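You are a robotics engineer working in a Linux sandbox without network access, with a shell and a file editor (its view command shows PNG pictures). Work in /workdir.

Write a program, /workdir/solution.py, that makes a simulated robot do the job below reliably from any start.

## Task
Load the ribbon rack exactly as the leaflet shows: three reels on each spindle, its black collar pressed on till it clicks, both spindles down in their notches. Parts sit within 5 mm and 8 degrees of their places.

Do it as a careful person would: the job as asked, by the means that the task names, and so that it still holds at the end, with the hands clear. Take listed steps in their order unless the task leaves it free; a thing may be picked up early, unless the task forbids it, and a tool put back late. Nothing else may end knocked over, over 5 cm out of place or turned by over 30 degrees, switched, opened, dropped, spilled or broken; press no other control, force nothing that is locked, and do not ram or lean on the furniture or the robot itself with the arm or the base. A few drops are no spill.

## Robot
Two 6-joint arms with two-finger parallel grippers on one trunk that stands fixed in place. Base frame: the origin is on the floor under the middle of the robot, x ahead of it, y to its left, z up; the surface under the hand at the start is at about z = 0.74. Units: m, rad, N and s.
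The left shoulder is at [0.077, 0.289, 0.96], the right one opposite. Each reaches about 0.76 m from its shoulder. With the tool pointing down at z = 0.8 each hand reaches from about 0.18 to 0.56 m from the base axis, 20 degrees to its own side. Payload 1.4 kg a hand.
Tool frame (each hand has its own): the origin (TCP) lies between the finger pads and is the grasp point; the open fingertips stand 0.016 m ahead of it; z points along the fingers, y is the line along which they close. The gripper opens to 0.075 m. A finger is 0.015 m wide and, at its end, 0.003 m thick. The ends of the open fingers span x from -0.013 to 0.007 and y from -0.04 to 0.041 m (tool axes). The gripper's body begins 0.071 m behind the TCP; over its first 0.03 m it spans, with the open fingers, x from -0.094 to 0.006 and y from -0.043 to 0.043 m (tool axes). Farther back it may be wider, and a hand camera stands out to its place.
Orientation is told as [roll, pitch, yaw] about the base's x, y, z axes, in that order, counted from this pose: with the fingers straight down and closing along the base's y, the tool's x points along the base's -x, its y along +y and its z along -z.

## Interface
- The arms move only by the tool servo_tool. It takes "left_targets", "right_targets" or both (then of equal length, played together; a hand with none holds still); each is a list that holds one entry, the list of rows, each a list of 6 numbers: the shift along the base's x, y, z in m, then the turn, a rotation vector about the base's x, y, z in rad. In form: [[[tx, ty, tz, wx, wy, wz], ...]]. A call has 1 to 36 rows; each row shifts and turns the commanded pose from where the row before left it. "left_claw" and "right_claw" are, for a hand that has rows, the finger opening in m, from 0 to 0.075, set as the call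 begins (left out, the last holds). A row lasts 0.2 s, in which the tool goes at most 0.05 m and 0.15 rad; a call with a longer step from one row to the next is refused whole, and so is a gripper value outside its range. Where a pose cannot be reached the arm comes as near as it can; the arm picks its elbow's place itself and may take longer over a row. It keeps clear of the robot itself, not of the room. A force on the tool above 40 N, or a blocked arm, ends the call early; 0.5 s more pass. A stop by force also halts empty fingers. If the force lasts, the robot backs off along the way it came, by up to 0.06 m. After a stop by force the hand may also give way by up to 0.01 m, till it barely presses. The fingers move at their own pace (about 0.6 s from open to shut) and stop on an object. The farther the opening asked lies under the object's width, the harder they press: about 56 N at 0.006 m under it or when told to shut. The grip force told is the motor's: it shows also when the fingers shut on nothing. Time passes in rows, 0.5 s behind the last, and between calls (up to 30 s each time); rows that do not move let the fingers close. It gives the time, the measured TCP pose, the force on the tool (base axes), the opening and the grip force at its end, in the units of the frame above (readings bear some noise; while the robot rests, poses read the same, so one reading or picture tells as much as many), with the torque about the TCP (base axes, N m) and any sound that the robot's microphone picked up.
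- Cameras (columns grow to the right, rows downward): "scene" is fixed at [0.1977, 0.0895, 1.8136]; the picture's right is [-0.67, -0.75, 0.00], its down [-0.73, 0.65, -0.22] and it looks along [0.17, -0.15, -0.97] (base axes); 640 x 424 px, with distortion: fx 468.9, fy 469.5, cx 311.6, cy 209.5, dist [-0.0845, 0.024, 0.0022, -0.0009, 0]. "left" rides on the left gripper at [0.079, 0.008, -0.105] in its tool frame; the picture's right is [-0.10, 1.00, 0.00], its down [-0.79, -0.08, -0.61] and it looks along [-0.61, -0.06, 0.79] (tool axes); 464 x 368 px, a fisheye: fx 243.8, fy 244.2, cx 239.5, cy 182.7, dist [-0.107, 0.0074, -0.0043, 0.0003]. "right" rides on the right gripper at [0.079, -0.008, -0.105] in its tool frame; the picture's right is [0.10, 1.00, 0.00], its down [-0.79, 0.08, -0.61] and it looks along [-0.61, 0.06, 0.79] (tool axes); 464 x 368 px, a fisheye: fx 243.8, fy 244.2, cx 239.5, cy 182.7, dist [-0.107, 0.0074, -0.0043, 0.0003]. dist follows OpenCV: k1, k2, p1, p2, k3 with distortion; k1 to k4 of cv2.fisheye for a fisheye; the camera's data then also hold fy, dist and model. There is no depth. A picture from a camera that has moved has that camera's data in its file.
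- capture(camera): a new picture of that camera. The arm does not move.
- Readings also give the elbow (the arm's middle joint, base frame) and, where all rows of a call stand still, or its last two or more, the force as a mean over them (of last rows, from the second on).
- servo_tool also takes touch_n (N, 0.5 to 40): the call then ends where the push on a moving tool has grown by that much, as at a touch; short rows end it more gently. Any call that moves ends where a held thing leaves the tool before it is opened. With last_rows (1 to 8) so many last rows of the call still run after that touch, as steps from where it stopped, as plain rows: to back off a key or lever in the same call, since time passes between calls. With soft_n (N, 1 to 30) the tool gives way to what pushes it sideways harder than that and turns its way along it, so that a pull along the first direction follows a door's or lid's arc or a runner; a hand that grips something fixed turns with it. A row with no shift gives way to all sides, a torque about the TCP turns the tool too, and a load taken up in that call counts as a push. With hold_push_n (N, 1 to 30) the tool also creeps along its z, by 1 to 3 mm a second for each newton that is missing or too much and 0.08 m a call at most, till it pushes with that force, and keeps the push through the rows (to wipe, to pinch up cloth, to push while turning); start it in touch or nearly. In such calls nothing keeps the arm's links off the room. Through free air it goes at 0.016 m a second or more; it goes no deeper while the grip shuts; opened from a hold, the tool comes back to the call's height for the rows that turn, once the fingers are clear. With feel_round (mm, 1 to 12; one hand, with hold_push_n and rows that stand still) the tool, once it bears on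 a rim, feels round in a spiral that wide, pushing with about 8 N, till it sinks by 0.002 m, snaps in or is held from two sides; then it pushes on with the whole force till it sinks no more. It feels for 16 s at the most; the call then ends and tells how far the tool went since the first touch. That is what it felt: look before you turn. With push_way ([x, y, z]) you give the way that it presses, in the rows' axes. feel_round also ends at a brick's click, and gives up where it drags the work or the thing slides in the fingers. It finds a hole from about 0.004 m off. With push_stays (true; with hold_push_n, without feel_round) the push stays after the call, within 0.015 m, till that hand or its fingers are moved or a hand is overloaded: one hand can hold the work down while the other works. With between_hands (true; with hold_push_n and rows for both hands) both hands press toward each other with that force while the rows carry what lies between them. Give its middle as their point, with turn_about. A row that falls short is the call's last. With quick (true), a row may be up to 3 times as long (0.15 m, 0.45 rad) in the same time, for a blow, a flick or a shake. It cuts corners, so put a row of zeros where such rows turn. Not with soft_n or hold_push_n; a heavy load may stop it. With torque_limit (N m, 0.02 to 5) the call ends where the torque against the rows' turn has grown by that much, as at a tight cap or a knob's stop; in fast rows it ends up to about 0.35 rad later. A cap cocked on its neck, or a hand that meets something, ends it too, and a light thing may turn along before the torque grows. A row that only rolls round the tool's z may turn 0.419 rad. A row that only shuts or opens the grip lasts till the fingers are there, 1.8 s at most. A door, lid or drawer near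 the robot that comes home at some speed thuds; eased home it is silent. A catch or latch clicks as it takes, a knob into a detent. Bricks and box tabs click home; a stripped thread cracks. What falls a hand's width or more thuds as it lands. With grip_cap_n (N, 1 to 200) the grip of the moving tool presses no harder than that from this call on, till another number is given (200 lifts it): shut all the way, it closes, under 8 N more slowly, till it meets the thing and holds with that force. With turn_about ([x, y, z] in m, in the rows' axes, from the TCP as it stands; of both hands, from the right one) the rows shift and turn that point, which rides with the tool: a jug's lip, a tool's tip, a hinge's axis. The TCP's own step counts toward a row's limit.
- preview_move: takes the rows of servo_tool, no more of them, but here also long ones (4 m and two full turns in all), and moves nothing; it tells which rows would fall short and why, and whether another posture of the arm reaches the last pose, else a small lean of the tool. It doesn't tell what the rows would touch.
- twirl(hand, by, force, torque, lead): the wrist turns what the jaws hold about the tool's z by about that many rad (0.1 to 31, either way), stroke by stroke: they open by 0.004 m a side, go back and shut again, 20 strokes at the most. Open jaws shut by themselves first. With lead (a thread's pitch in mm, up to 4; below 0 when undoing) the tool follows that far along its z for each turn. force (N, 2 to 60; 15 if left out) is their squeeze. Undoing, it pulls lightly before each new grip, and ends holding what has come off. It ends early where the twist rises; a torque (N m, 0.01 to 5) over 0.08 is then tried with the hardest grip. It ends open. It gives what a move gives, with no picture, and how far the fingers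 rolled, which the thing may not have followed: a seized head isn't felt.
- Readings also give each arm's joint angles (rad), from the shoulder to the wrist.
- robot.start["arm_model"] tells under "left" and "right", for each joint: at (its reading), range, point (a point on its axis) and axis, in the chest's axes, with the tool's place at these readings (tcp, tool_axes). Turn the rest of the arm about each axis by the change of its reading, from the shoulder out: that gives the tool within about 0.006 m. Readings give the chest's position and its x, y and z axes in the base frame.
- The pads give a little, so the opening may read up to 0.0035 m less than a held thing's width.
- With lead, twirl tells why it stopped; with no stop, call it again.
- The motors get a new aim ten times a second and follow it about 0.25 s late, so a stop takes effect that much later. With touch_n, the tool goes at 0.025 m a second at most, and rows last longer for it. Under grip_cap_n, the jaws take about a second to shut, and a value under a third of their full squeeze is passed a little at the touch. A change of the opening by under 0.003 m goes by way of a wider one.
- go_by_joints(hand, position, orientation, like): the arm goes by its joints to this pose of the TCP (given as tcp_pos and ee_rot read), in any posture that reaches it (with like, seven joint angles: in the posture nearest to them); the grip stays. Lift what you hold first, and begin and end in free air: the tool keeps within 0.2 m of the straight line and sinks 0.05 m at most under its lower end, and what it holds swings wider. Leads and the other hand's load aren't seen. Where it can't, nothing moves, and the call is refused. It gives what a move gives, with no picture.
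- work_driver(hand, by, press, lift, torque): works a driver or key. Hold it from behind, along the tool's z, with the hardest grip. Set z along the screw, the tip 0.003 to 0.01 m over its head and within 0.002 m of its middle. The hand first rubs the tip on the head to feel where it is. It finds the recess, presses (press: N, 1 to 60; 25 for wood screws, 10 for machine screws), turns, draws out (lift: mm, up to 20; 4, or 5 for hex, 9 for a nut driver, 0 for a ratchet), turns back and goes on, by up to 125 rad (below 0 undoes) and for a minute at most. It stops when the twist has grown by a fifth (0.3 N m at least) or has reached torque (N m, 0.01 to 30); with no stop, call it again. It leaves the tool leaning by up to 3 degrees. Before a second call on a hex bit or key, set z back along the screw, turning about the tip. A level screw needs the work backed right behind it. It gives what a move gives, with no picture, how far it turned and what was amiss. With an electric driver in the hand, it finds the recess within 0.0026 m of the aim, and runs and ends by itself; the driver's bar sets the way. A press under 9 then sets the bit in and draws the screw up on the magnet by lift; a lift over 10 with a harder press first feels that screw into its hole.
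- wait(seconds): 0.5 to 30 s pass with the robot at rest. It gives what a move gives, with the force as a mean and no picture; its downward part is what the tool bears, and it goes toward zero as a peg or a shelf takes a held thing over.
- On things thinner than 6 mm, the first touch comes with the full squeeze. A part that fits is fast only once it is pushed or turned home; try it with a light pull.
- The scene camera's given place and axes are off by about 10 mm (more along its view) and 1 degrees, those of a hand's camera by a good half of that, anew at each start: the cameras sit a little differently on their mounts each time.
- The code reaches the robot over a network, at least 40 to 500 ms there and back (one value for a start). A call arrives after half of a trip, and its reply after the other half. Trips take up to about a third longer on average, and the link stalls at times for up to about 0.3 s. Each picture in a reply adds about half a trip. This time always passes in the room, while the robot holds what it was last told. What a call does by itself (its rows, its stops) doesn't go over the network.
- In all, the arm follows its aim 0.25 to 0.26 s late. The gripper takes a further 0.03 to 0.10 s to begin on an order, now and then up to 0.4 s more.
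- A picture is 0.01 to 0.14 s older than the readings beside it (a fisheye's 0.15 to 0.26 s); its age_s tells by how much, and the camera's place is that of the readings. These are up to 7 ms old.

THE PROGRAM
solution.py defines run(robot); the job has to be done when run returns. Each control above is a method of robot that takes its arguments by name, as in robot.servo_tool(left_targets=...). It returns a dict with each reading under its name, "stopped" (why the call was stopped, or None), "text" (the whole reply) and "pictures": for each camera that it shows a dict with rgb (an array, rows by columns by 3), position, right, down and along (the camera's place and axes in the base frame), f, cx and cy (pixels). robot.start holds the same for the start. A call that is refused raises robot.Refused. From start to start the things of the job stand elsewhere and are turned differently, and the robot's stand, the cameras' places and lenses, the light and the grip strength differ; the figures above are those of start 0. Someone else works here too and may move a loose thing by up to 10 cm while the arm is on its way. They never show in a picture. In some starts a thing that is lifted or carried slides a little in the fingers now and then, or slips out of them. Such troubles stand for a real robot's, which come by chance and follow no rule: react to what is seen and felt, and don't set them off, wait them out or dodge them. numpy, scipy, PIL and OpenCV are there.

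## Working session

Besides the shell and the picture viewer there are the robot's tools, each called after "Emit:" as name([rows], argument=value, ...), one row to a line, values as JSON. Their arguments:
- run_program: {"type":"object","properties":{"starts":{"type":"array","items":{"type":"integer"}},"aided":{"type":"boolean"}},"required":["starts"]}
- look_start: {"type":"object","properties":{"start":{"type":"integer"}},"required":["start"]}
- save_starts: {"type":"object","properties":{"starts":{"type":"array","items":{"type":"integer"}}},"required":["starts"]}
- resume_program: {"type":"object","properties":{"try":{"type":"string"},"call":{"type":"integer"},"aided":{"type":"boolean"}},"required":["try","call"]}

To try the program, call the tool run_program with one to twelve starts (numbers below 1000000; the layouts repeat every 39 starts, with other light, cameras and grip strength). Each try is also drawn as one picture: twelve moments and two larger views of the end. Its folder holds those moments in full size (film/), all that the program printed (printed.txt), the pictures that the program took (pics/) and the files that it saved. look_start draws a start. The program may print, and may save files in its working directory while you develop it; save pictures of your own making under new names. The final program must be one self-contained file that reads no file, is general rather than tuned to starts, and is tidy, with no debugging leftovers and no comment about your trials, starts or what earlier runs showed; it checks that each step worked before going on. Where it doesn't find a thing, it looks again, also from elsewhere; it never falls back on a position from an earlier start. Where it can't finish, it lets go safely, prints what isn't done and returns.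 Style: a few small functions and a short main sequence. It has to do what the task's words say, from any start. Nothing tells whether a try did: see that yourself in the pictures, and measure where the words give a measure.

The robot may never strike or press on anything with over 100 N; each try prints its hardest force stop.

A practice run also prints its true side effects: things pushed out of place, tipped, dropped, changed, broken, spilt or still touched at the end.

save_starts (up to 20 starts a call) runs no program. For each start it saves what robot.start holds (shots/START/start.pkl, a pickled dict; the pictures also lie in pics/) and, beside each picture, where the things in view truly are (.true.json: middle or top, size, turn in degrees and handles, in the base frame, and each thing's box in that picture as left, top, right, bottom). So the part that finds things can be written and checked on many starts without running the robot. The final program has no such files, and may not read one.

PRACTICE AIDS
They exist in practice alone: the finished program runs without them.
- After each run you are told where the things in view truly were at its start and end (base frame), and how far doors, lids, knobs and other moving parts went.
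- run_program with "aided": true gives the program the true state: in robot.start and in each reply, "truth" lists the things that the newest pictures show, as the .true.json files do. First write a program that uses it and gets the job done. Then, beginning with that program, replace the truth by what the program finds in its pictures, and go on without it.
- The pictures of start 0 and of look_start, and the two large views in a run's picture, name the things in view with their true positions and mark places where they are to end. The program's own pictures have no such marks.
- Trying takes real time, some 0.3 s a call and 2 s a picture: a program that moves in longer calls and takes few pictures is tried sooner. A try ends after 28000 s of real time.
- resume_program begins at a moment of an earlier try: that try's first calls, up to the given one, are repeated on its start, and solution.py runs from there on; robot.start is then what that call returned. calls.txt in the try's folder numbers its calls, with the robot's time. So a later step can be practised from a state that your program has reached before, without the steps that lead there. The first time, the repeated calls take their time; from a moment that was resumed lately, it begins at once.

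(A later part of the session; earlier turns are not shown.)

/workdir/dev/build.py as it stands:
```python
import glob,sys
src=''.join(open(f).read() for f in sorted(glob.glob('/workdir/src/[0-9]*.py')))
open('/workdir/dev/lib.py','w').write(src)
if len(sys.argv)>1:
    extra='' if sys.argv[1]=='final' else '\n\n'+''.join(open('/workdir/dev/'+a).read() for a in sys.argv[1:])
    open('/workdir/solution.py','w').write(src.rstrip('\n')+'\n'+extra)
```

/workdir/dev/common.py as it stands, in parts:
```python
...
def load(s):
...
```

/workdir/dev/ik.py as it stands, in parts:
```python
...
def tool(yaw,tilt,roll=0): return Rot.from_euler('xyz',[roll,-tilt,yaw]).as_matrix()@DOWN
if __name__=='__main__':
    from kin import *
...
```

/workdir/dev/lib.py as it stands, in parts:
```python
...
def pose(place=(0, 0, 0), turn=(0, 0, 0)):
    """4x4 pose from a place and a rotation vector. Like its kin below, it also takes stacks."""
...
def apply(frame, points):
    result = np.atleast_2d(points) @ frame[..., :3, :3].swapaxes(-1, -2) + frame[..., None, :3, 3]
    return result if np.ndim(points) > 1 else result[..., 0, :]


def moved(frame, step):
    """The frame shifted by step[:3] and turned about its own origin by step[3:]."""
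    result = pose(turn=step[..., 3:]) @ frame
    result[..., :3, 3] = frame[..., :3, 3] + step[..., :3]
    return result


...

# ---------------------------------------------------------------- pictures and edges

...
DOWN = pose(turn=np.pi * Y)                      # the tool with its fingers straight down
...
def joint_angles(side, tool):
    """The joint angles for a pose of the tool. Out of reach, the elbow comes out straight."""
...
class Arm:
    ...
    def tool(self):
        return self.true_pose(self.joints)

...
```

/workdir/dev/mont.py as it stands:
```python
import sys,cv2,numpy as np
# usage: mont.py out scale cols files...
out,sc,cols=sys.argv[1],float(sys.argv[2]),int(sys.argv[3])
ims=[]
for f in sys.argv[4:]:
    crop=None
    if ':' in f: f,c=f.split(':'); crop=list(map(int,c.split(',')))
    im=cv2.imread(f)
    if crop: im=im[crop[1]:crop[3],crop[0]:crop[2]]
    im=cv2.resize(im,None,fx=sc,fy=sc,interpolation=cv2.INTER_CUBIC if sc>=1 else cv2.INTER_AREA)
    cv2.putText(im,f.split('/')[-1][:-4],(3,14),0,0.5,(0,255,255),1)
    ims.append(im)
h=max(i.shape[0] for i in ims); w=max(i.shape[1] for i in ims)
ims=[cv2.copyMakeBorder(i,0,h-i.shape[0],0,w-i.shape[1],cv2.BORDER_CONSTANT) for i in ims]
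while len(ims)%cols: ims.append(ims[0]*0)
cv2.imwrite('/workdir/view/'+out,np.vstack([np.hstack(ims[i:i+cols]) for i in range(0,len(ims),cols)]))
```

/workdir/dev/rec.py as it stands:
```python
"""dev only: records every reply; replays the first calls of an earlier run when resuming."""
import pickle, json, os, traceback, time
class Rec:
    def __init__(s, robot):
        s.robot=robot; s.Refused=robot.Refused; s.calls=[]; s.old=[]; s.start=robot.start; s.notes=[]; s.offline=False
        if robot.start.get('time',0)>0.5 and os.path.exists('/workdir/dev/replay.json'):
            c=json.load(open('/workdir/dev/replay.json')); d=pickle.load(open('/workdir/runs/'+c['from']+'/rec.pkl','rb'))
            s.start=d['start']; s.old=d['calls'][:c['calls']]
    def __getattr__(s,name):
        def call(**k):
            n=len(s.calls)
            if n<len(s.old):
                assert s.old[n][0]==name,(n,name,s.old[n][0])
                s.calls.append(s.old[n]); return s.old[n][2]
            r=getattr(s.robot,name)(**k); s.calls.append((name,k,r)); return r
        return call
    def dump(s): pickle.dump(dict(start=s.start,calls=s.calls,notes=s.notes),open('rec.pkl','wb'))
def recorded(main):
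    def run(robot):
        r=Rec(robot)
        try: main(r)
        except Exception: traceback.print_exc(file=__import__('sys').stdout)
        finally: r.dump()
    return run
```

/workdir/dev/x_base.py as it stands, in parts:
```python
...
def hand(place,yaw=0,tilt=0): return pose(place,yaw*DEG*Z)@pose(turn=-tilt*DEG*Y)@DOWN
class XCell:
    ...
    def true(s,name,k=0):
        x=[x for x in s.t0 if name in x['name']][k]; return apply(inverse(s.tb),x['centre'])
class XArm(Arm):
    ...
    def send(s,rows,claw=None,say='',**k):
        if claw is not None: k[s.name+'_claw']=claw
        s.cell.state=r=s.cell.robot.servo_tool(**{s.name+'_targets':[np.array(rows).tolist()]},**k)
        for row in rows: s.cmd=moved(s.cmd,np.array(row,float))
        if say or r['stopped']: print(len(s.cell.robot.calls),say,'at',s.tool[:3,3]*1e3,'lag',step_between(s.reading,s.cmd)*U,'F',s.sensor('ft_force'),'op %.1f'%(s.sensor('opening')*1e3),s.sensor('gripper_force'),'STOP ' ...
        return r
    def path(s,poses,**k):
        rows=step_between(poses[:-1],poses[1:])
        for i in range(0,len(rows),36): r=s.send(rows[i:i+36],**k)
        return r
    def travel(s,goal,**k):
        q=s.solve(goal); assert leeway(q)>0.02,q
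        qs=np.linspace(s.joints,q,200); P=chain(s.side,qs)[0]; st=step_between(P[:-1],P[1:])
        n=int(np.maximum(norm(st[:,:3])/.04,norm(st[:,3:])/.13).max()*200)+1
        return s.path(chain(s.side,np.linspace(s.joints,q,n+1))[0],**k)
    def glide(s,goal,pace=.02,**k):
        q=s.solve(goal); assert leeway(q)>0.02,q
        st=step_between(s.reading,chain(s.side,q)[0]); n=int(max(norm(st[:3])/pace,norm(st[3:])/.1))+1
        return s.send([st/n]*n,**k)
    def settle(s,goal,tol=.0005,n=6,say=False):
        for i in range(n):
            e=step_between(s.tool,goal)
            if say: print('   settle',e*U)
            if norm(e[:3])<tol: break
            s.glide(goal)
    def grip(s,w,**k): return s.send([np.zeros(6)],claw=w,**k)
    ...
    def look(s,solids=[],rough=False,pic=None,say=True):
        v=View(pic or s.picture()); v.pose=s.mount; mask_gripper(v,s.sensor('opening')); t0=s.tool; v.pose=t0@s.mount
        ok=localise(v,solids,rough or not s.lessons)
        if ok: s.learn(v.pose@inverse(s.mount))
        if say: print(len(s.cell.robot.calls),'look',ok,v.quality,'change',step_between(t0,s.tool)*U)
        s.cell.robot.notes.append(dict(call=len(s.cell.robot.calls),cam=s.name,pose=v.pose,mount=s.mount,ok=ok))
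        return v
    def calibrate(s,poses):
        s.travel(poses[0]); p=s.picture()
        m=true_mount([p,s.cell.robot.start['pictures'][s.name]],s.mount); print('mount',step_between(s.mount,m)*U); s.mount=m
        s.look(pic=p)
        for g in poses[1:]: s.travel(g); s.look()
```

```bash
cd /workdir; grep -E '^(mount|[0-9]+ |   )' runs/006_start0/printed.txt | cut -c1-170; python3 - <<'E'
import sys; sys.path.insert(0,'dev')
from lib import *
import pickle
np.set_printoptions(precision=1,suppress=True,linewidth=200)
d=pickle.load(open('runs/006_start0/rec.pkl','rb'))
def rd(r): return pose(r['right_tcp_pos'],Rotation.from_euler('xyz',r['right_ee_rot']).as_rotvec())@DOWN
cmd=rd(d['start']); prev=cmd
for i,(n,k,r) in enumerate(d['calls'][:80]):
    if 'right_targets' in k:
        for row in k['right_targets'][0]: cmd=moved(cmd,np.array(row))
        qc,q=joint_angles(-1,cmd),joint_angles(-1,rd(r))
        print(i+1,'step',np.sum(k['right_targets'][0],0)[:3]*1e3,'moved',(rd(r)-prev)[:3,3]*1e3,'lag',(cmd-rd(r))[:3,3]*1e3,'qlag',(qc-q)*1e3,'F',r['right_ft_force'])
        prev=rd(r)
E
```

```text
mount [-6.4  7.2  6.2 -0.1  0.2  0.1]
4 look True (np.int64(653), 912) change [ 7.6 -8.4  0.9 -1.4 -1.6  4.4]
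7 look True (np.int64(841), 1163) change [-1.2 -2.6 -0.8 -0.2  0.3 -0.1]
10 look True (np.int64(820), 1139) change [-0.7  1.5 -0.1 -0.4 -0.1  0.3]
11 start at [ -70.7 -141.6   80.3] lag [ 0.2 -0.2 -1.  -0.1 -0.2  0.5] F [-0.7  0.6 -0.7] op 75.0 0.0  {}
   settle [ 5.   4.6  5.1  0.3 -0.1  0.7]
   settle [-0.7  0.9 -0.8  0.   0.5  0.1]
   settle [-0.5  1.1 -1.3  0.   0.2  0. ]
   settle [-0.6  0.5 -1.4  0.   0.2  0. ]
   settle [ 0.  -0.3  0.2  0.1 -0.1 -0. ]
84 look True (np.int64(581), 817) change [-0.1 -0.1 -0.5 -0.1  0.1 -0.2]
85 touch at [ -78.1 -149.1   30.1] lag [ -0.2  -0.4 -22.8   0.1   0.2   0.3] F [ 0.7 -0.1 -0.2] op 75.0 0.1 STOP stopped in row 9 (right hand): the force on the tool chan
87 look True (np.int64(542), 775) change [-0.  -0.2  0.2 -0.  -0.1  0. ]
   tool [ -78.3 -149.5   30.1] tips [np.float64(14.138692506306683), np.float64(14.050732428356458), np.float64(14.228366779666587), np.float64(14.140406701716364)]
88 up at [ -80.9 -150.1   38.8] lag [  1.   -0.1 -21.5   0.1  -0.1  -0.1] F [ 7.2  1.3 -2.8] op 75.0 0.1  {}
91 look True (np.int64(601), 853) change [ 0.2  0.8 -0.1 -0.  -0.   0.1]
92 touch at [ -80.3 -148.7   39.2] lag [ -0.   -1.1 -33.7  -0.3  -0.2  -0.2] F [-2.  -1.4  1.3] op 0.1 42.3 STOP stopped in row 2 (right hand): the force on the tool chan
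94 look True (np.int64(596), 857) change [ 0.1 -0.5  0.2 -0.   0.1 -0. ]
   tool [ -79.4 -149.3   39.3] tips [np.float64(23.33202232279037), np.float64(23.33202232279037), np.float64(23.345589088450886), np.float64(23.345589088450886)]
95 up at [ -79.7 -148.6   39.3] lag [ -1.1  -2.4 -32.9  -0.4   0.1   0. ] F [-3.7 -1.2  0.5] op 0.1 42.5  {}
99 look True (np.int64(679), 1070) change [-1.2 -0.3  0.8 -0.   0.1 -0.1]
100 touch at [ -79.5 -151.    18.4] lag [ -1.8   3.2 -12.8   0.3   0.2   0.3] F [-1.8  0.4  0.5] op 0.1 42.7 STOP stopped in row 15 (right hand): the force on the tool ch
102 look True (np.int64(525), 771) change [-0.  -0.3 -0.3 -0.  -0.  -0. ]
   tool [ -79.6 -150.8   18. ] tips [np.float64(0.923079749550415), np.float64(0.923079749550415), np.float64(5.205831410299789), np.float64(5.205831410299789)]
103 up at [ -82.9 -151.2   37.1] lag [ 1.2  3.9 -9.8  0.4  0.   0.1] F [ 2.8 -0.1 -4.7] op 0.1 42.9  {}
108 look True (np.int64(446), 570) change [-0.2  1.1 -0.6  0.   0.  -0.1]
109 touch at [ -81.2 -149.8   35.3] lag [ -1.1  -2.8 -33.3  -0.1  -0.5   0.6] F [ 3.2  0.8 -1.8] op 0.1 42.8 STOP stopped in row 4 (right hand): the force on the tool cha
111 look True (np.int64(438), 556) change [-0.1  0.3  0.2 -0.1  0.1  0.1]
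   tool [ -81.5 -149.6   35.4] tips [np.float64(22.54343002803434), np.float64(22.54343002803434), np.float64(19.055684836054937), np.float64(19.055684836054937)]
112 up at [ -80.7 -149.8   39.2] lag [ -0.3  -2.9 -32.5  -0.   -0.6   0.5] F [ 2.2  0.9 -1.2] op 0.1 42.5  {}
2 step [ 84.8 106.2 -60.4] moved [ 85.2 105.2 -59. ] lag [-0.4  1.  -1.4] qlag [ 2.3  5.4 -0.   2.1 -1.7  0.3] F [-2.9, -0.8, 1.9]
5 step [ 89.6 136.8 -34.3] moved [ 87.8 135.8 -35.5] lag [ 1.5  2.1 -0.2] qlag [ 1.9  5.6 -7.  -0.3 -6.9 -4.1] F [-7.8, -2.2, -2.1]
8 step [-77.2   3.  -66.9] moved [-74.9   6.8 -66.2] lag [-0.8 -1.8 -1. ] qlag [-2.7 -1.6  6.4 -3.   5.9  6.2] F [1.6, 0.6, 0.6]
11 step [  7.    5.4 -20.6] moved [  6.    3.8 -20.6] lag [ 0.2 -0.2 -1. ] qlag [ 2.   0.8  2.8 -5.4  3.4 -7.3] F [-0.7, 0.6, -0.7]
12 step [0. 0. 1.] moved [ 0.3  0.2 -0.2] lag [-0.1 -0.4  0.2] qlag [ 0.6 -2.5  2.8 -2.1  1.4 -6.7] F [-0.9, -1.2, 0.1]
13 step [0. 0. 1.] moved [0.8 0.1 0.5] lag [-0.9 -0.5  0.7] qlag [ 0.9 -5.2  5.1 -0.7  1.4 -6.4] F [0.1, -0.4, -0.4]
14 step [0. 0. 1.] moved [-0.5 -0.1  0.2] lag [-0.4 -0.4  1.5] qlag [ 0.8 -5.8  2.2  1.8  1.4 -6.5] F [-0.5, -0.4, -1.1]
15 step [0. 0. 1.] moved [ 0.2 -0.1  0.1] lag [-0.6 -0.3  2.4] qlag [ 1.2 -7.1  0.4  5.9  1.4 -6.1] F [3.2, 0.3, -0.4]
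16 step [0. 0. 1.] moved [-0.4 -0.1  0.7] lag [-0.2 -0.2  2.7] qlag [ 1.2 -7.1 -1.1  6.4  1.4 -6.1] F [2.1, 0.5, -1.0]
17 step [0. 0. 1.] moved [-1.4 -0.6  1.3] lag [1.2 0.4 2.4] qlag [ 1.4 -5.1 -3.9  3.2  1.3 -3.9] F [-0.4, 0.3, -1.1]
18 step [ 0.  0. -1.] moved [ 0.2  0.5 -0.3] lag [ 1.  -0.1  1.7] qlag [ 0.3 -3.2 -3.3  2.7  1.4 -5. ] F [-0.3, 0.5, 0.6]
19 step [ 0.  0. -1.] moved [ 0.  -0.1  0. ] lag [1.  0.  0.7] qlag [ 0.5 -1.3 -1.8 -0.7  1.4 -4.8] F [0.2, 0.6, -0.3]
20 step [ 0.  0. -1.] moved [ 0.7  0.5 -0.6] lag [ 0.3 -0.5  0.3] qlag [-0.5 -1.6  0.9 -1.1  1.3 -3.8] F [1.0, 0.8, 0.4]
21 step [ 0.  0. -1.] moved [ 0.  -0.1  0.1] lag [ 0.3 -0.4 -0.8] qlag [-0.2 -1.3  4.9 -7.4  1.3 -3.6] F [2.0, 0.1, -0.8]
22 step [ 0.  0. -1.] moved [ 0.3  0.2 -0.4] lag [ 0.  -0.6 -1.4] qlag [-0.4  1.4  4.1 -6.3  1.3 -4.7] F [1.1, 0.4, 0.3]
23 step [ 0.  0. -1.] moved [-0.3  0.9 -0.7] lag [ 0.3 -1.5 -1.7] qlag [-3.2  2.   4.4 -7.2  1.4 -5.5] F [1.6, 0.7, 0.7]
24 step [ 0.  0. -1.] moved [ 0.1  0.  -0.5] lag [ 0.2 -1.5 -2.2] qlag [-3.2  4.4  3.3 -6.5  1.3 -5.5] F [-0.5, 0.2, 1.3]
25 step [ 0.  0. -1.] moved [-0.1 -0.7 -0.9] lag [ 0.3 -0.8 -2.3] qlag [-1.2  5.6  1.8 -6.2  1.3 -5.5] F [-0.2, 0.3, 2.8]
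26 step [ 0.  0. -1.] moved [ 0.1  0.5 -0.6] lag [ 0.2 -1.3 -2.7] qlag [-2.6  5.6  3.7 -8.1  1.3 -5. ] F [-0.1, 0.2, 0.6]
27 step [ 0.  0. -1.] moved [ 0.1 -0.3 -0.8] lag [ 0.1 -1.  -2.9] qlag [-1.8  5.9  4.1 -8.8  1.3 -4.1] F [-0.4, 0.0, 1.1]
28 step [0. 0. 5.] moved [-1.4 -0.4  0.8] lag [ 1.5 -0.6  1.3] qlag [-1.5 -1.4 -4.4  2.   1.4 -5.8] F [2.6, 0.6, -1.1]
29 step [0. 0. 5.] moved [-0.5  0.1  2.6] lag [ 2.  -0.7  3.7] qlag [-2.4 -7.7 -6.   6.   1.4 -4.7] F [1.9, 1.2, -0.9]
30 step [ 0.  0. -5.] moved [ 1.8  0.3 -0.8] lag [ 0.2 -1.  -0.5] qlag [-1.9  1.7 -0.1 -0.4  1.3 -4.2] F [0.8, 0.0, 0.4]
31 step [ 0.  0. -5.] moved [ 0.3  0.6 -2.9] lag [-0.1 -1.6 -2.6] qlag [-3.2  6.8  1.9 -4.6  1.3 -5.5] F [-2.3, -0.5, 0.4]
32 step [1. 0. 0.] moved [-0.6 -0.7 -1.7] lag [ 1.5 -0.9 -0.9] qlag [-2.4  4.1 -2.8 -3.1  1.4 -5.8] F [-1.9, -0.4, -0.1]
33 step [1. 0. 0.] moved [ 0.8 -0.6  0.1] lag [ 1.7 -0.3 -1. ] qlag [-0.8  5.5 -4.6 -2.7  1.4 -6.1] F [-6.2, -1.3, 0.2]
34 step [1. 0. 0.] moved [ 1.2  0.7 -0.1] lag [ 1.5 -1.  -0.9] qlag [-2.7  6.7 -6.3  0.8  1.4 -6. ] F [-1.8, 0.9, 0.5]
35 step [1. 0. 0.] moved [ 1.5  0.6 -0.1] lag [ 1.  -1.6 -0.8] qlag [-3.7  6.1 -5.4  2.6  1.4 -8. ] F [-2.8, -0.9, 1.1]
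36 step [1. 0. 0.] moved [ 1.6 -0.5  0.1] lag [ 0.4 -1.1 -0.9] qlag [-1.9  4.9 -3.   1.3  1.4 -7.2] F [-8.4, -2.9, 1.0]
37 step [1. 0. 0.] moved [0.7 0.6 0.8] lag [ 0.7 -1.7 -1.7] qlag [-3.4  8.5 -4.8  1.5  2.4 -6.7] F [-6.0, -1.7, 1.1]
38 step [-1.  0.  0.] moved [-0.1  0.1  0.1] lag [-0.2 -1.8 -1.8] qlag [-3.   5.7  0.2 -0.7  2.4 -6.3] F [-0.7, -0.5, -0.3]
39 step [-1.  0.  0.] moved [-0.7 -0.5 -0.4] lag [-0.5 -1.3 -1.4] qlag [-1.8  2.7  2.8 -2.3  1.4 -6.2] F [4.3, 0.3, 0.3]
40 step [-1.  0.  0.] moved [-2.1  0.7 -1.1] lag [ 0.6 -2.  -0.3] qlag [-4.5 -0.1  1.4 -2.1  2.3 -4.8] F [8.6, 1.8, -0.5]
41 step [-1.  0.  0.] moved [-1.2 -1.2 -0.4] lag [ 0.8 -0.8  0.1] qlag [-1.8 -3.5  3.9 -6.3  1.3 -4.1] F [1.6, 0.2, 0.1]
42 step [-1.  0.  0.] moved [-2.  -0.2 -1.7] lag [ 1.8 -0.6  1.8] qlag [-2.  -6.  -0.5 -2.3  1.4 -4.3] F [1.8, 0.8, 1.0]
43 step [-1.  0.  0.] moved [0. 0. 0.] lag [ 0.8 -0.6  1.8] qlag [-1.3 -9.1  4.6 -4.3  1.3 -3.6] F [2.1, 0.9, -0.2]
44 step [-1.  0.  0.] moved [-0.7 -0.2  0.5] lag [ 0.5 -0.4  1.3] qlag [-0.8 -9.9  7.8 -7.8  1.3 -1.1] F [2.2, 1.1, -0.9]
45 step [-1.  0.  0.] moved [-1.5 -0.4 -0.1] lag [1.  0.  1.4] qlag [-0.1 -8.1  4.5 -6.3  1.2 -0.4] F [2.2, 0.2, -1.2]
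46 step [-1.  0.  0.] moved [-0.2  0.1  0.2] lag [ 0.2 -0.1  1.2] qlag [ 0.2 -8.6  6.6 -5.9  1.2 -0.1] F [3.7, 1.1, 1.3]
47 step [-1.  0.  0.] moved [-0.7 -0.3 -0.3] lag [-0.1  0.2  1.5] qlag [  1.7 -11.6   9.6  -7.9   2.2   1.4] F [2.9, 1.0, -0.1]
48 step [5. 0. 0.] moved [4.2 1.8 2.4] lag [ 0.7 -1.6 -0.9] qlag [-4.2  5.3 -3.5  1.4  1.3 -3.5] F [-3.9, -2.1, 0.9]
49 step [5. 0. 0.] moved [ 5.8 -0.5 -0.4] lag [-0.1 -1.1 -0.5] qlag [-1.9  3.4 -2.1  2.9  1.3 -4.2] F [-3.8, -0.6, 0.7]
50 step [-5.  0.  0.] moved [-4.4 -0.4 -2.1] lag [-0.7 -0.7  1.6] qlag [-0.7 -9.2  6.8 -1.5  1.2 -1. ] F [2.9, -0.4, -0.9]
51 step [-5.  0.  0.] moved [-6.3 -1.2 -0.2] lag [0.6 0.5 1.8] qlag [ 1.5 -9.7  5.1 -5.4  1.2  1.2] F [4.6, 0.8, -0.6]
52 step [0. 1. 0.] moved [-0.5  0.7 -0.1] lag [1.1 0.8 1.9] qlag [ 1.9 -8.9  3.2 -5.2  1.2  1.6] F [2.3, -0.2, -0.6]
53 step [0. 1. 0.] moved [-0.1  0.5  0. ] lag [1.2 1.3 1.9] qlag [ 3.1 -8.1  1.9 -4.7  1.2  2.8] F [0.9, -0.3, -0.7]
54 step [0. 1. 0.] moved [-0.4  1.4  0.2] lag [1.6 0.9 1.7] qlag [ 1.8 -6.9  0.8 -4.8  1.3  1.4] F [1.9, 0.3, -1.1]
55 step [0. 1. 0.] moved [-0.3  0.8 -0.1] lag [1.9 1.1 1.8] qlag [ 2.3 -5.  -2.4 -2.5  1.3 -0. ] F [2.4, 1.5, -0.3]
56 step [0. 1. 0.] moved [-0.5  1.8  0.1] lag [2.4 0.3 1.7] qlag [-0.7 -4.9 -2.3 -3.7  1.4  1. ] F [-1.2, -1.0, -0.2]
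57 step [0. 1. 0.] moved [1.  0.4 0.7] lag [1.4 0.9 1. ] qlag [ 1.6 -3.5 -0.7 -3.8  1.2  3.3] F [-2.5, -0.8, -0.8]
58 step [ 0. -1.  0.] moved [ 0.3 -0.2  0. ] lag [1.1 0.1 1. ] qlag [ 0.  -3.4 -0.3 -2.1  1.3 -0.3] F [1.0, -0.3, -0.2]
59 step [ 0. -1.  0.] moved [ 0.4 -0.3 -0.1] lag [ 0.7 -0.6  1.1] qlag [-1.5 -5.5  2.6 -2.9  1.3 -1.8] F [1.2, 1.3, -0.6]
60 step [ 0. -1.  0.] moved [ 0.1 -0.7 -0.1] lag [ 0.6 -0.9  1.2] qlag [-1.9 -6.3  3.4 -2.9  1.4 -4.2] F [0.2, 0.1, -0.2]
61 step [ 0. -1.  0.] moved [ 0.1 -0.5  0.3] lag [ 0.5 -1.4  0.9] qlag [-3.1 -6.5  5.1 -4.4  1.4 -5.4] F [2.4, 0.7, -0.2]
62 step [ 0. -1.  0.] moved [-1.2 -1.3 -0.9] lag [ 1.7 -1.1  1.8] qlag [-3.5 -6.  -0.4 -1.5  1.4 -3.9] F [2.2, 0.8, -1.0]
63 step [ 0. -1.  0.] moved [-0.1  0.  -0.1] lag [ 1.8 -2.1  1.9] qlag [-6.2 -8.5  2.8 -4.   1.5 -6.5] F [2.4, 0.9, -0.9]
64 step [ 0. -1.  0.] moved [ 0.6 -1.4  0.4] lag [ 1.2 -1.7  1.5] qlag [-4.4 -7.5  3.4 -3.7  1.5 -6.8] F [2.2, 0.1, -2.0]
65 step [ 0. -1.  0.] moved [ 0.3 -1.1  0.2] lag [ 0.9 -1.6  1.3] qlag [-4.  -6.1  2.7 -2.3  1.4 -6.3] F [2.4, 1.0, 0.2]
66 step [ 0. -1.  0.] moved [ 0.1 -1.6  0.1] lag [ 0.8 -1.   1.2] qlag [-2.3 -7.5  4.8 -5.1  1.3 -4.6] F [-0.2, 0.3, -0.3]
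67 step [ 0. -1.  0.] moved [0.1 0.8 0.3] lag [ 0.7 -2.8  0.9] qlag [-7.5 -7.1  6.  -4.7  1.4 -5.8] F [1.8, 0.3, 2.4]
68 step [0. 5. 0.] moved [-0.7  1.9  0.1] lag [1.4 0.3 0.8] qlag [ 0.6 -1.9 -1.9 -2.1  1.3 -1.7] F [-0.2, -1.0, -0.5]
69 step [0. 5. 0.] moved [0.1 4.8 1. ] lag [ 1.3  0.5 -0.2] qlag [ 0.6  3.4 -4.8 -0.5  1.2  2.3] F [-3.0, -1.6, -1.1]
70 step [ 0. -5.  0.] moved [ 1.1 -2.3  0.2] lag [ 0.2 -2.2 -0.4] qlag [-5.5 -1.4  4.  -3.4  1.3 -3.8] F [1.2, 1.3, -1.4]
71 step [ 0. -5.  0.] moved [-0.4 -6.  -0.8] lag [ 0.6 -1.2  0.4] qlag [-2.8 -5.   4.9 -5.8  1.3 -4.2] F [-3.9, -0.3, 0.1]
72 step [5.  4.6 5.1] moved [5.8 3.7 5.8] lag [-0.2 -0.3 -0.4] qlag [-0.9  2.5 -1.5  2.  -1.6 -4.5] F [-4.5, -1.6, 0.2]
73 step [-0.8  0.9 -0.7] moved [-0.3 -0.2  0.5] lag [-0.6  0.8 -1.6] qlag [ 1.9  6.6 -1.9  0.8 -2.6 -2. ] F [-7.7, -1.9, 0.4]
74 step [-0.5  1.1 -1.2] moved [0.2 0.6 0.1] lag [-1.3  1.3 -3. ] qlag [ 3.4  9.8 -0.3 -1.3 -3.6 -0.9] F [-5.1, -2.5, 0.3]
75 step [-0.7  0.5 -1.3] moved [-0.7  0.8 -1.6] lag [-1.3  1.  -2.7] qlag [ 2.1  8.   1.1 -2.3 -4.5 -1.6] F [0.9, 0.5, 0.5]
76 step [-10.5 -10.3 -39.8] moved [-10.6  -7.4 -39.9] lag [-1.2 -1.9 -2.6] qlag [ -6.1   4.5   6.3  -6.8  -5.4 -11.1] F [1.3, 1.9, 0.4]
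77 step [ 0.1 -2.9  0.1] moved [-1.  -3.3  0.1] lag [-0.1 -1.4 -2.5] qlag [ -6.2   2.7   7.6 -12.5  -4.2  -3.6] F [0.6, 0.7, 0.4]
78 step [1.1 0.4 0. ] moved [ 1.2 -0.2 -1.7] lag [-0.2 -0.8 -0.8] qlag [-4.6 -2.2  7.  -8.3 -3.7  0.7] F [-0.3, 0.5, 1.4]
79 step [-0.1  0.6  1.7] moved [ 0.3 -0.2  0.3] lag [-0.6 -0.   0.6] qlag [-1.1 -4.6  4.3 -1.4 -2.   2.8] F [7.4, 2.4, -2.8]
80 step [-0.4  0.8  1.4] moved [-2.3  0.6  0. ] lag [1.3 0.2 2.1] qlag [-2.3 -7.4  0.2 -0.6 -3.4 -0.7] F [-2.8, -1.2, -1.1]
```

```bash
cd /workdir; cat > dev/x2.py <<'E'
def main(robot):
    c=XCell(robot); R,L=c.arms['right'],c.arms['left']
    L.travel(hand((-.17,.45,.23),10,0))
    R.calibrate([hand((-.1,-.28,.2),0,0),hand((0,-.15,.17),30,15)])
    for w,tilt,yaw in ((.075,0,20),(.0,0,20),(.0,-20,90)):
        g=hand((-.08,-.15,.035),yaw,tilt); R.glide(g,claw=w); R.look()
        R.glide(hand((-.08,-.15,.018),yaw,tilt),pace=.004,say='near')
        for k in range(5): R.send([np.r_[0,0,-.001,0,0,0]]*3,say='press')
        R.look(); print('   tool',R.tool[:3,3]*1e3,'tips',np.array([apply(R.tool,(x,y,z))[2]*1e3 for x,z in ((.006,.016),(-.004,.016)) for y in (-w/2,w/2)]),c.state['right_mean force'])
        R.send([np.r_[0,0,.01,0,0,0]]*3)
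    sp=c.true('spindle',0); print('spindle',sp)
    R.travel(hand((0,-.15,.17),30,15),claw=.04)
    g=hand((sp[0],sp[1],.10),20,25)
    R.travel(g@pose(-.05*Z)); R.look(); R.settle(g@pose(-.05*Z),.001)
    R.glide(g,pace=.01); R.settle(g,.001,say=True); R.look()
    R.grip(0,say='grip',grip_cap_n=30); R.look()
    R.glide(pose(.04*Z)@g,say='lift'); R.look()
    R.travel(hand((0,-.135,.14),25,25)); R.look()
run=recorded(main)
E
python3 dev/build.py x_base.py x2.py
```

```text
(no output)
```

Emit:
run_program(starts=[0], aided=true)

```text
start 0: the program ran to its end; ended at 89 s after 69 calls; force stops 0; side effects: ribbon spindle0 is still touched; picture: runs/007_start0/film.png
truly, at the start (base frame, m): wooden spindle middle [0.572, -0.164, 0.813], turned -146.0 degrees; red ribbon reel middle [0.511, -0.248, 0.76], turned -153.0 degrees; white ribbon reel middle [0.349, 0.089, 0.76], turned -21.0 degrees; green ribbon reel middle [0.435, 0.333, 0.751], turned 128.0 degrees; wooden spindle middle [0.296, 0.01, 0.813], turned -131.0 degrees; blue ribbon reel middle [0.295, -0.322, 0.76], turned -165.0 degrees; yellow ribbon reel middle [0.486, 0.22, 0.76], turned -112.0 degrees; pink ribbon reel middle [0.6, -0.339, 0.758], turned -66.0 degrees; black collar middle [0.328, -0.055, 0.755], turned -161.0 degrees; black collar middle [0.415, -0.233, 0.755], turned -88.0 degrees; ribbon rack middle [0.46, -0.065, 0.796], turned -90.0 degrees; ribbon project board middle [0.44, -0.065, 0.754], turned -90.0 degrees
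truly, at the end (base frame, m): wooden spindle middle [0.441, -0.198, 0.86], turned -141.0 degrees; red ribbon reel middle [0.511, -0.248, 0.76], turned -153.0 degrees; white ribbon reel middle [0.349, 0.089, 0.76], turned -21.0 degrees; green ribbon reel middle [0.435, 0.333, 0.751], turned 128.0 degrees; wooden spindle middle [0.296, 0.01, 0.813], turned -131.0 degrees; blue ribbon reel middle [0.295, -0.322, 0.76], turned -165.0 degrees; yellow ribbon reel middle [0.486, 0.22, 0.76], turned -112.0 degrees; pink ribbon reel middle [0.6, -0.339, 0.758], turned -66.0 degrees; black collar middle [0.328, -0.055, 0.755], turned -161.0 degrees; black collar middle [0.386, -0.184, 0.755], turned -87.0 degrees; ribbon rack middle [0.46, -0.064, 0.796], turned -90.0 degrees; ribbon project board middle [0.44, -0.065, 0.754], turned -90.0 degrees; ribbon leaflet middle [0.737, 0.032, 0.873], turned -94.0 degrees
] lag [-1.2 -1.9 -1.5 -0.3 -0.   0.1] F [-4.5 -0.7  1.4] op 0.0 41.9  {}
24 press at [ -77.2 -149.2   19.6] lag [-1.3 -1.5 -2.4 -0.2  0.1  0.1] F [-0.7  0.3  1.4] op 0.0 42.5  {}
25 press at [ -77.1 -149.1   17. ] lag [-1.3 -1.5 -2.8 -0.2  0.2 -0. ] F [1.3 0.6 0.9] op 0.0 42.3  {}
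26 press at [ -76.7 -149.4   16.7] lag [-1.7 -1.3 -5.4 -0.2  0.3  0.1] F [-1.6  0.   2.5] op 0.0 42.3  {}
27 press at [ -76.8 -148.9   16.6] lag [-1.6 -1.7 -8.3 -0.2  0.3 -0. ] F [-0.4  0.   5. ] op 0.0 42.6  {}
28 press at [ -76.5 -149.2   16.6] lag [ -1.9  -1.4 -11.3  -0.2   0.3   0.1] F [-2.3  0.   6.7] op 0.0 41.8  {}
30 look True (np.int64(540), 755) change [-0.9  0.1  0.3 -0.   0.1  0.1]
   tool [ -77.4 -149.1   16.9] tips [0.8 0.8 0.9 0.9] [-1.93, 0.07, 6.75]
34 look True (np.int64(518), 632) change [ 2.3  0.1  0.4  0.  -0.3 -0.4]
35 near at [ -57.5 -146.    47.8] lag [-42.9  -8.4 -40.6  -1.5  10.6   2.1] F [ 0.8 -5.2 24.1] op 0.0 42.5  {}
36 press at [ -57.4 -146.    47.5] lag [-43.   -8.4 -43.3  -1.5  10.7   2.2] F [-1.2 -4.4 24.6] op 0.0 42.3  {}
37 press at [ -58.  -146.2   45.9] lag [-42.4  -8.2 -44.7  -1.5  10.5   2.1] F [-1.5 -4.9 27.2] op 0.0 42.6  {}
38 press at [ -58.2 -146.3   44.2] lag [-42.1  -8.1 -46.1  -1.4  10.3   2.2] F [-1.9 -5.8 26.2] op 0.0 42.3  {}
39 press at [ -58.7 -146.6   43.7] lag [-41.6  -7.8 -48.6  -1.3  10.3   2.1] F [-3.  -7.1 28.3] op 0.0 42.5  {}
40 press at [ -58.2 -146.3   43.9] lag [-42.1  -8.1 -51.8  -1.3  10.3   2.1] F [-4.9 -6.2 31.1] op 0.0 42.1  {}
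42 look True (np.int64(521), 638) change [ 1.8  0.2  5.2  0.1 -0.6 -0.1]
   tool [ -56.4 -146.1   49.2] tips [36.1 36.1 32.8 32.8] [-4.63, -6.35, 30.54]
spindle [ 0.1 -0.1  0.1]
47 look True (np.int64(316), 638) change [ 0.8 -0.7 -4.1 -1.4  1.8 -0.4]
   settle [-0.2  0.5 -4.1  0.   0.1 -0.2]
   settle [-2.5 -0.2 -2.8 -0.2  0.7 -0.1]
   settle [ 0.3  0.3  1.7 -0.1 -0.3 -0.1]
   settle [ 0.4 -0.3  2.4 -0.2 -0.3  0.2]
   settle [ 0.5 -0.1  1.2  0.1 -0.2  0.2]
   settle [ 0.3 -0.1  1.6  0.  -0.2  0.3]
60 look True (np.int64(269), 500) change [-0.6 -3.6 -3.5  0.4 -0.2  0.3]
61 grip at [ 132.1 -102.7   98. ] lag [-0.7 -0.3  1.5  0.1 -0.3  0.1] F [-2.4  0.7  0.4] op 9.0 35.6  {}
63 look True (np.int64(395), 490) change [-0.2 -0.2 -1.7  0.4 -0.8  0.3]
64 lift at [130.5 -98.9 135.5] lag [ 0.8 -0.4  5.8 -0.1 -0.6 -0.1] F [-1.4 -0.5 -2.2] op 9.0 35.9  {}
66 look True (np.int64(442), 522) change [-0.  -2.1 -0.2  0.  -0.  -0.1]
69 look True (np.int64(796), 1163) change [-0.4  1.  -0.6 -0.1  0.1  0.1]
```

```bash
cd /workdir; head -16 runs/007_start0/printed.txt | cut -c1-170; cd runs/007_start0/pics; python3 /workdir/dev/mont.py m.png 1 3 034_right.png 042_right.png 047_right.png 060_right.png 063_right.png 069_right.png
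```

```text
mount [-6.4  7.2  6.2 -0.1  0.2  0.1]
4 look True (np.int64(643), 907) change [ 7.6 -8.2  0.7 -1.4 -1.6  4.4]
7 look True (np.int64(848), 1161) change [-1.  -2.7 -0.6 -0.2  0.3 -0.2]
10 look True (np.int64(543), 809) change [-0.9 -0.1 -0.5 -0.1  0.   0.1]
11 near at [ -79.  -148.7   19.5] lag [-2.3 -1.7 -3.  -0.6  0.3  0.1] F [1.7 0.7 0.2] op 75.0 0.0  {}
12 press at [ -80.1 -148.5   17.2] lag [-1.2 -1.9 -3.7 -0.3 -0.2 -0.1] F [-1.5 -1.4  1.2] op 75.0 0.1  {}
13 press at [ -80.1 -148.9   16.9] lag [-1.2 -1.5 -6.4 -0.3 -0.2 -0.1] F [ 0.8 -0.4  4.3] op 75.0 0.0  {}
14 press at [ -80.2 -148.6   16.7] lag [-1.1 -1.8 -9.2 -0.3 -0.2 -0.1] F [0.6 0.1 6.1] op 75.0 0.0  {}
15 press at [ -79.7 -149.7   16.6] lag [ -1.6  -0.7 -12.1  -0.3  -0.    0.1] F [2.6 0.3 6.9] op 75.0 0.1  {}
16 press at [ -80.3 -148.7   16.5] lag [ -1.   -1.7 -15.   -0.2  -0.2   0.1] F [0.9 0.3 9. ] op 75.0 0.0  {}
18 look True (np.int64(482), 693) change [-0.3  0.1  0.5  0.   0.   0.1]
   tool [ -80.6 -148.7   17. ] tips [1. 1. 1. 1.] [0.71, -0.35, 8.89]
22 look True (np.int64(583), 821) change [ 0.3  0.7 -0.4 -0.1 -0.1  0.1]
23 near at [ -77.3 -148.8   21.7] lag [-1.2 -1.9 -1.5 -0.3 -0.   0.1] F [-4.5 -0.7  1.4] op 0.0 41.9  {}
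24 press at [ -77.2 -149.2   19.6] lag [-1.3 -1.5 -2.4 -0.2  0.1  0.1] F [-0.7  0.3  1.4] op 0.0 42.5  {}
25 press at [ -77.1 -149.1   17. ] lag [-1.3 -1.5 -2.8 -0.2  0.2 -0. ] F [1.3 0.6 0.9] op 0.0 42.3  {}[ WARN:0@0.017] global loadsave.cpp:275 findDecoder imread_('034_right.png'): can't open/read file: check file path/integrity
Traceback (most recent call last):
  File "/workdir/dev/mont.py", line 10, in <module>
    im=cv2.resize(im,None,fx=sc,fy=sc,interpolation=cv2.INTER_CUBIC if sc>=1 else cv2.INTER_AREA)
cv2.error: OpenCV(4.12.0) /io/opencv/modules/imgproc/src/resize.cpp:4208: error: (-215:Assertion failed) !ssize.empty() in function 'resize'
```

View /workdir/view/m.png

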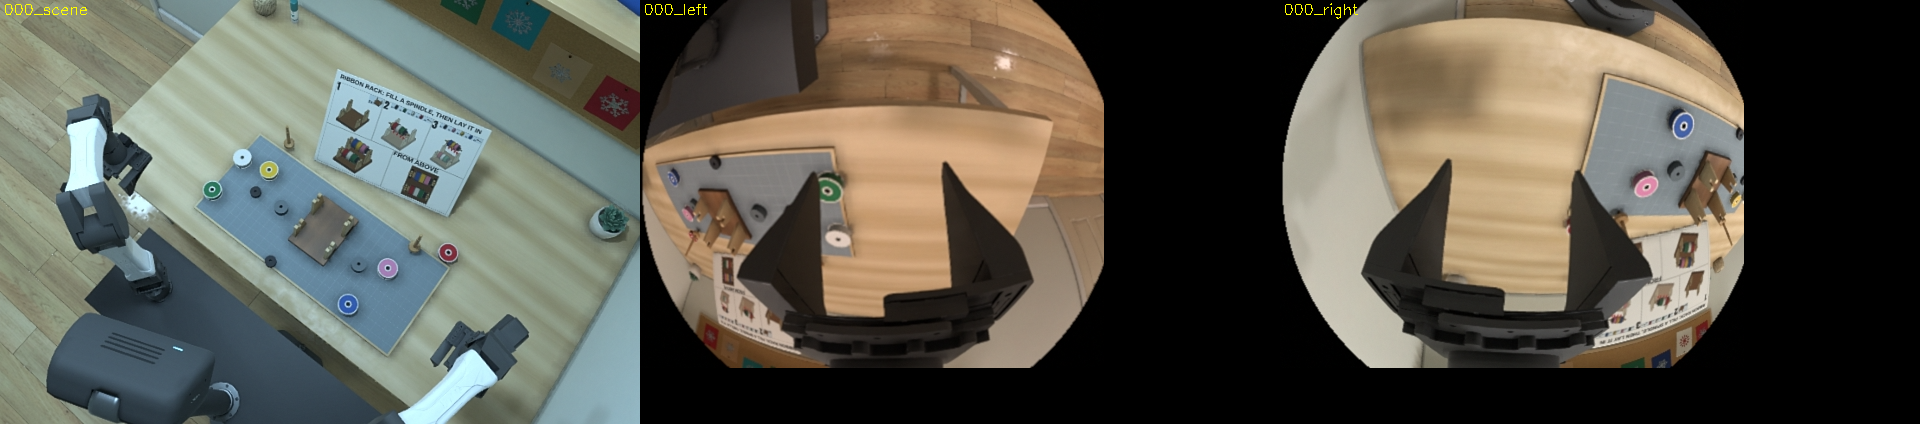

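```bash
cd /workdir; ls runs/007_start0/pics | grep png | tr '\n' ' '; cat > dev/show.py <<'E'
"""show.py run scale cols call[:x0,y0,x1,y1] ... -> view/m.png"""
import sys,pickle,glob,cv2,numpy as np
def rec(run): return pickle.load(open(glob.glob('/workdir/runs/%03d_*/rec.pkl'%int(run))[0],'rb'))
def tile(ims,cols,name='m.png'):
    h=max(i.shape[0] for i in ims); w=max(i.shape[1] for i in ims)
    ims=[cv2.copyMakeBorder(i,0,h-i.shape[0],0,w-i.shape[1],cv2.BORDER_CONSTANT) for i in ims]
    while len(ims)%cols: ims.append(ims[0]*0)
    cv2.imwrite('/workdir/view/'+name,np.vstack([np.hstack(ims[i:i+cols]) for i in range(0,len(ims),cols)])[...,::-1])
if __name__=='__main__':
    d=rec(sys.argv[1]); sc=float(sys.argv[2]); ims=[]; A=sys.argv[4:]
    caps=[i+1 for i,c in enumerate(d['calls']) if c[0]=='capture']
    if len(A)==1 and '-' in A[0]: a,b=map(int,A[0].split('-')); A=[str(c) for c in caps if a<=c<=b]
    for a in A:
        n,_,c=a.partition(':'); n=min(caps,key=lambda k:abs(k-int(n)))
        cam,p=list(d['calls'][n-1][2]['pictures'].items())[0]; im=p['rgb']
        if c: c=list(map(int,c.split(','))); im=im[c[1]:c[3],c[0]:c[2]]
        im=cv2.resize(im,None,fx=sc,fy=sc,interpolation=cv2.INTER_CUBIC if sc>=1 else cv2.INTER_AREA)
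        cv2.putText(im,'%d %s'%(n,cam),(3,14),0,0.5,(255,255,0),1); ims.append(im)
    tile(ims,int(sys.argv[3]))
E
python3 dev/show.py 7 1 3 34-70
```

```text
000_left.png 000_right.png 000_scene.png 005_right.png 009_right.png 012_right.png 022_right.png 027_right.png 037_right.png 042_right.png 052_right.png 058_right.png 073_right.png 077_right.png 081_right.png 084_right.png 
```

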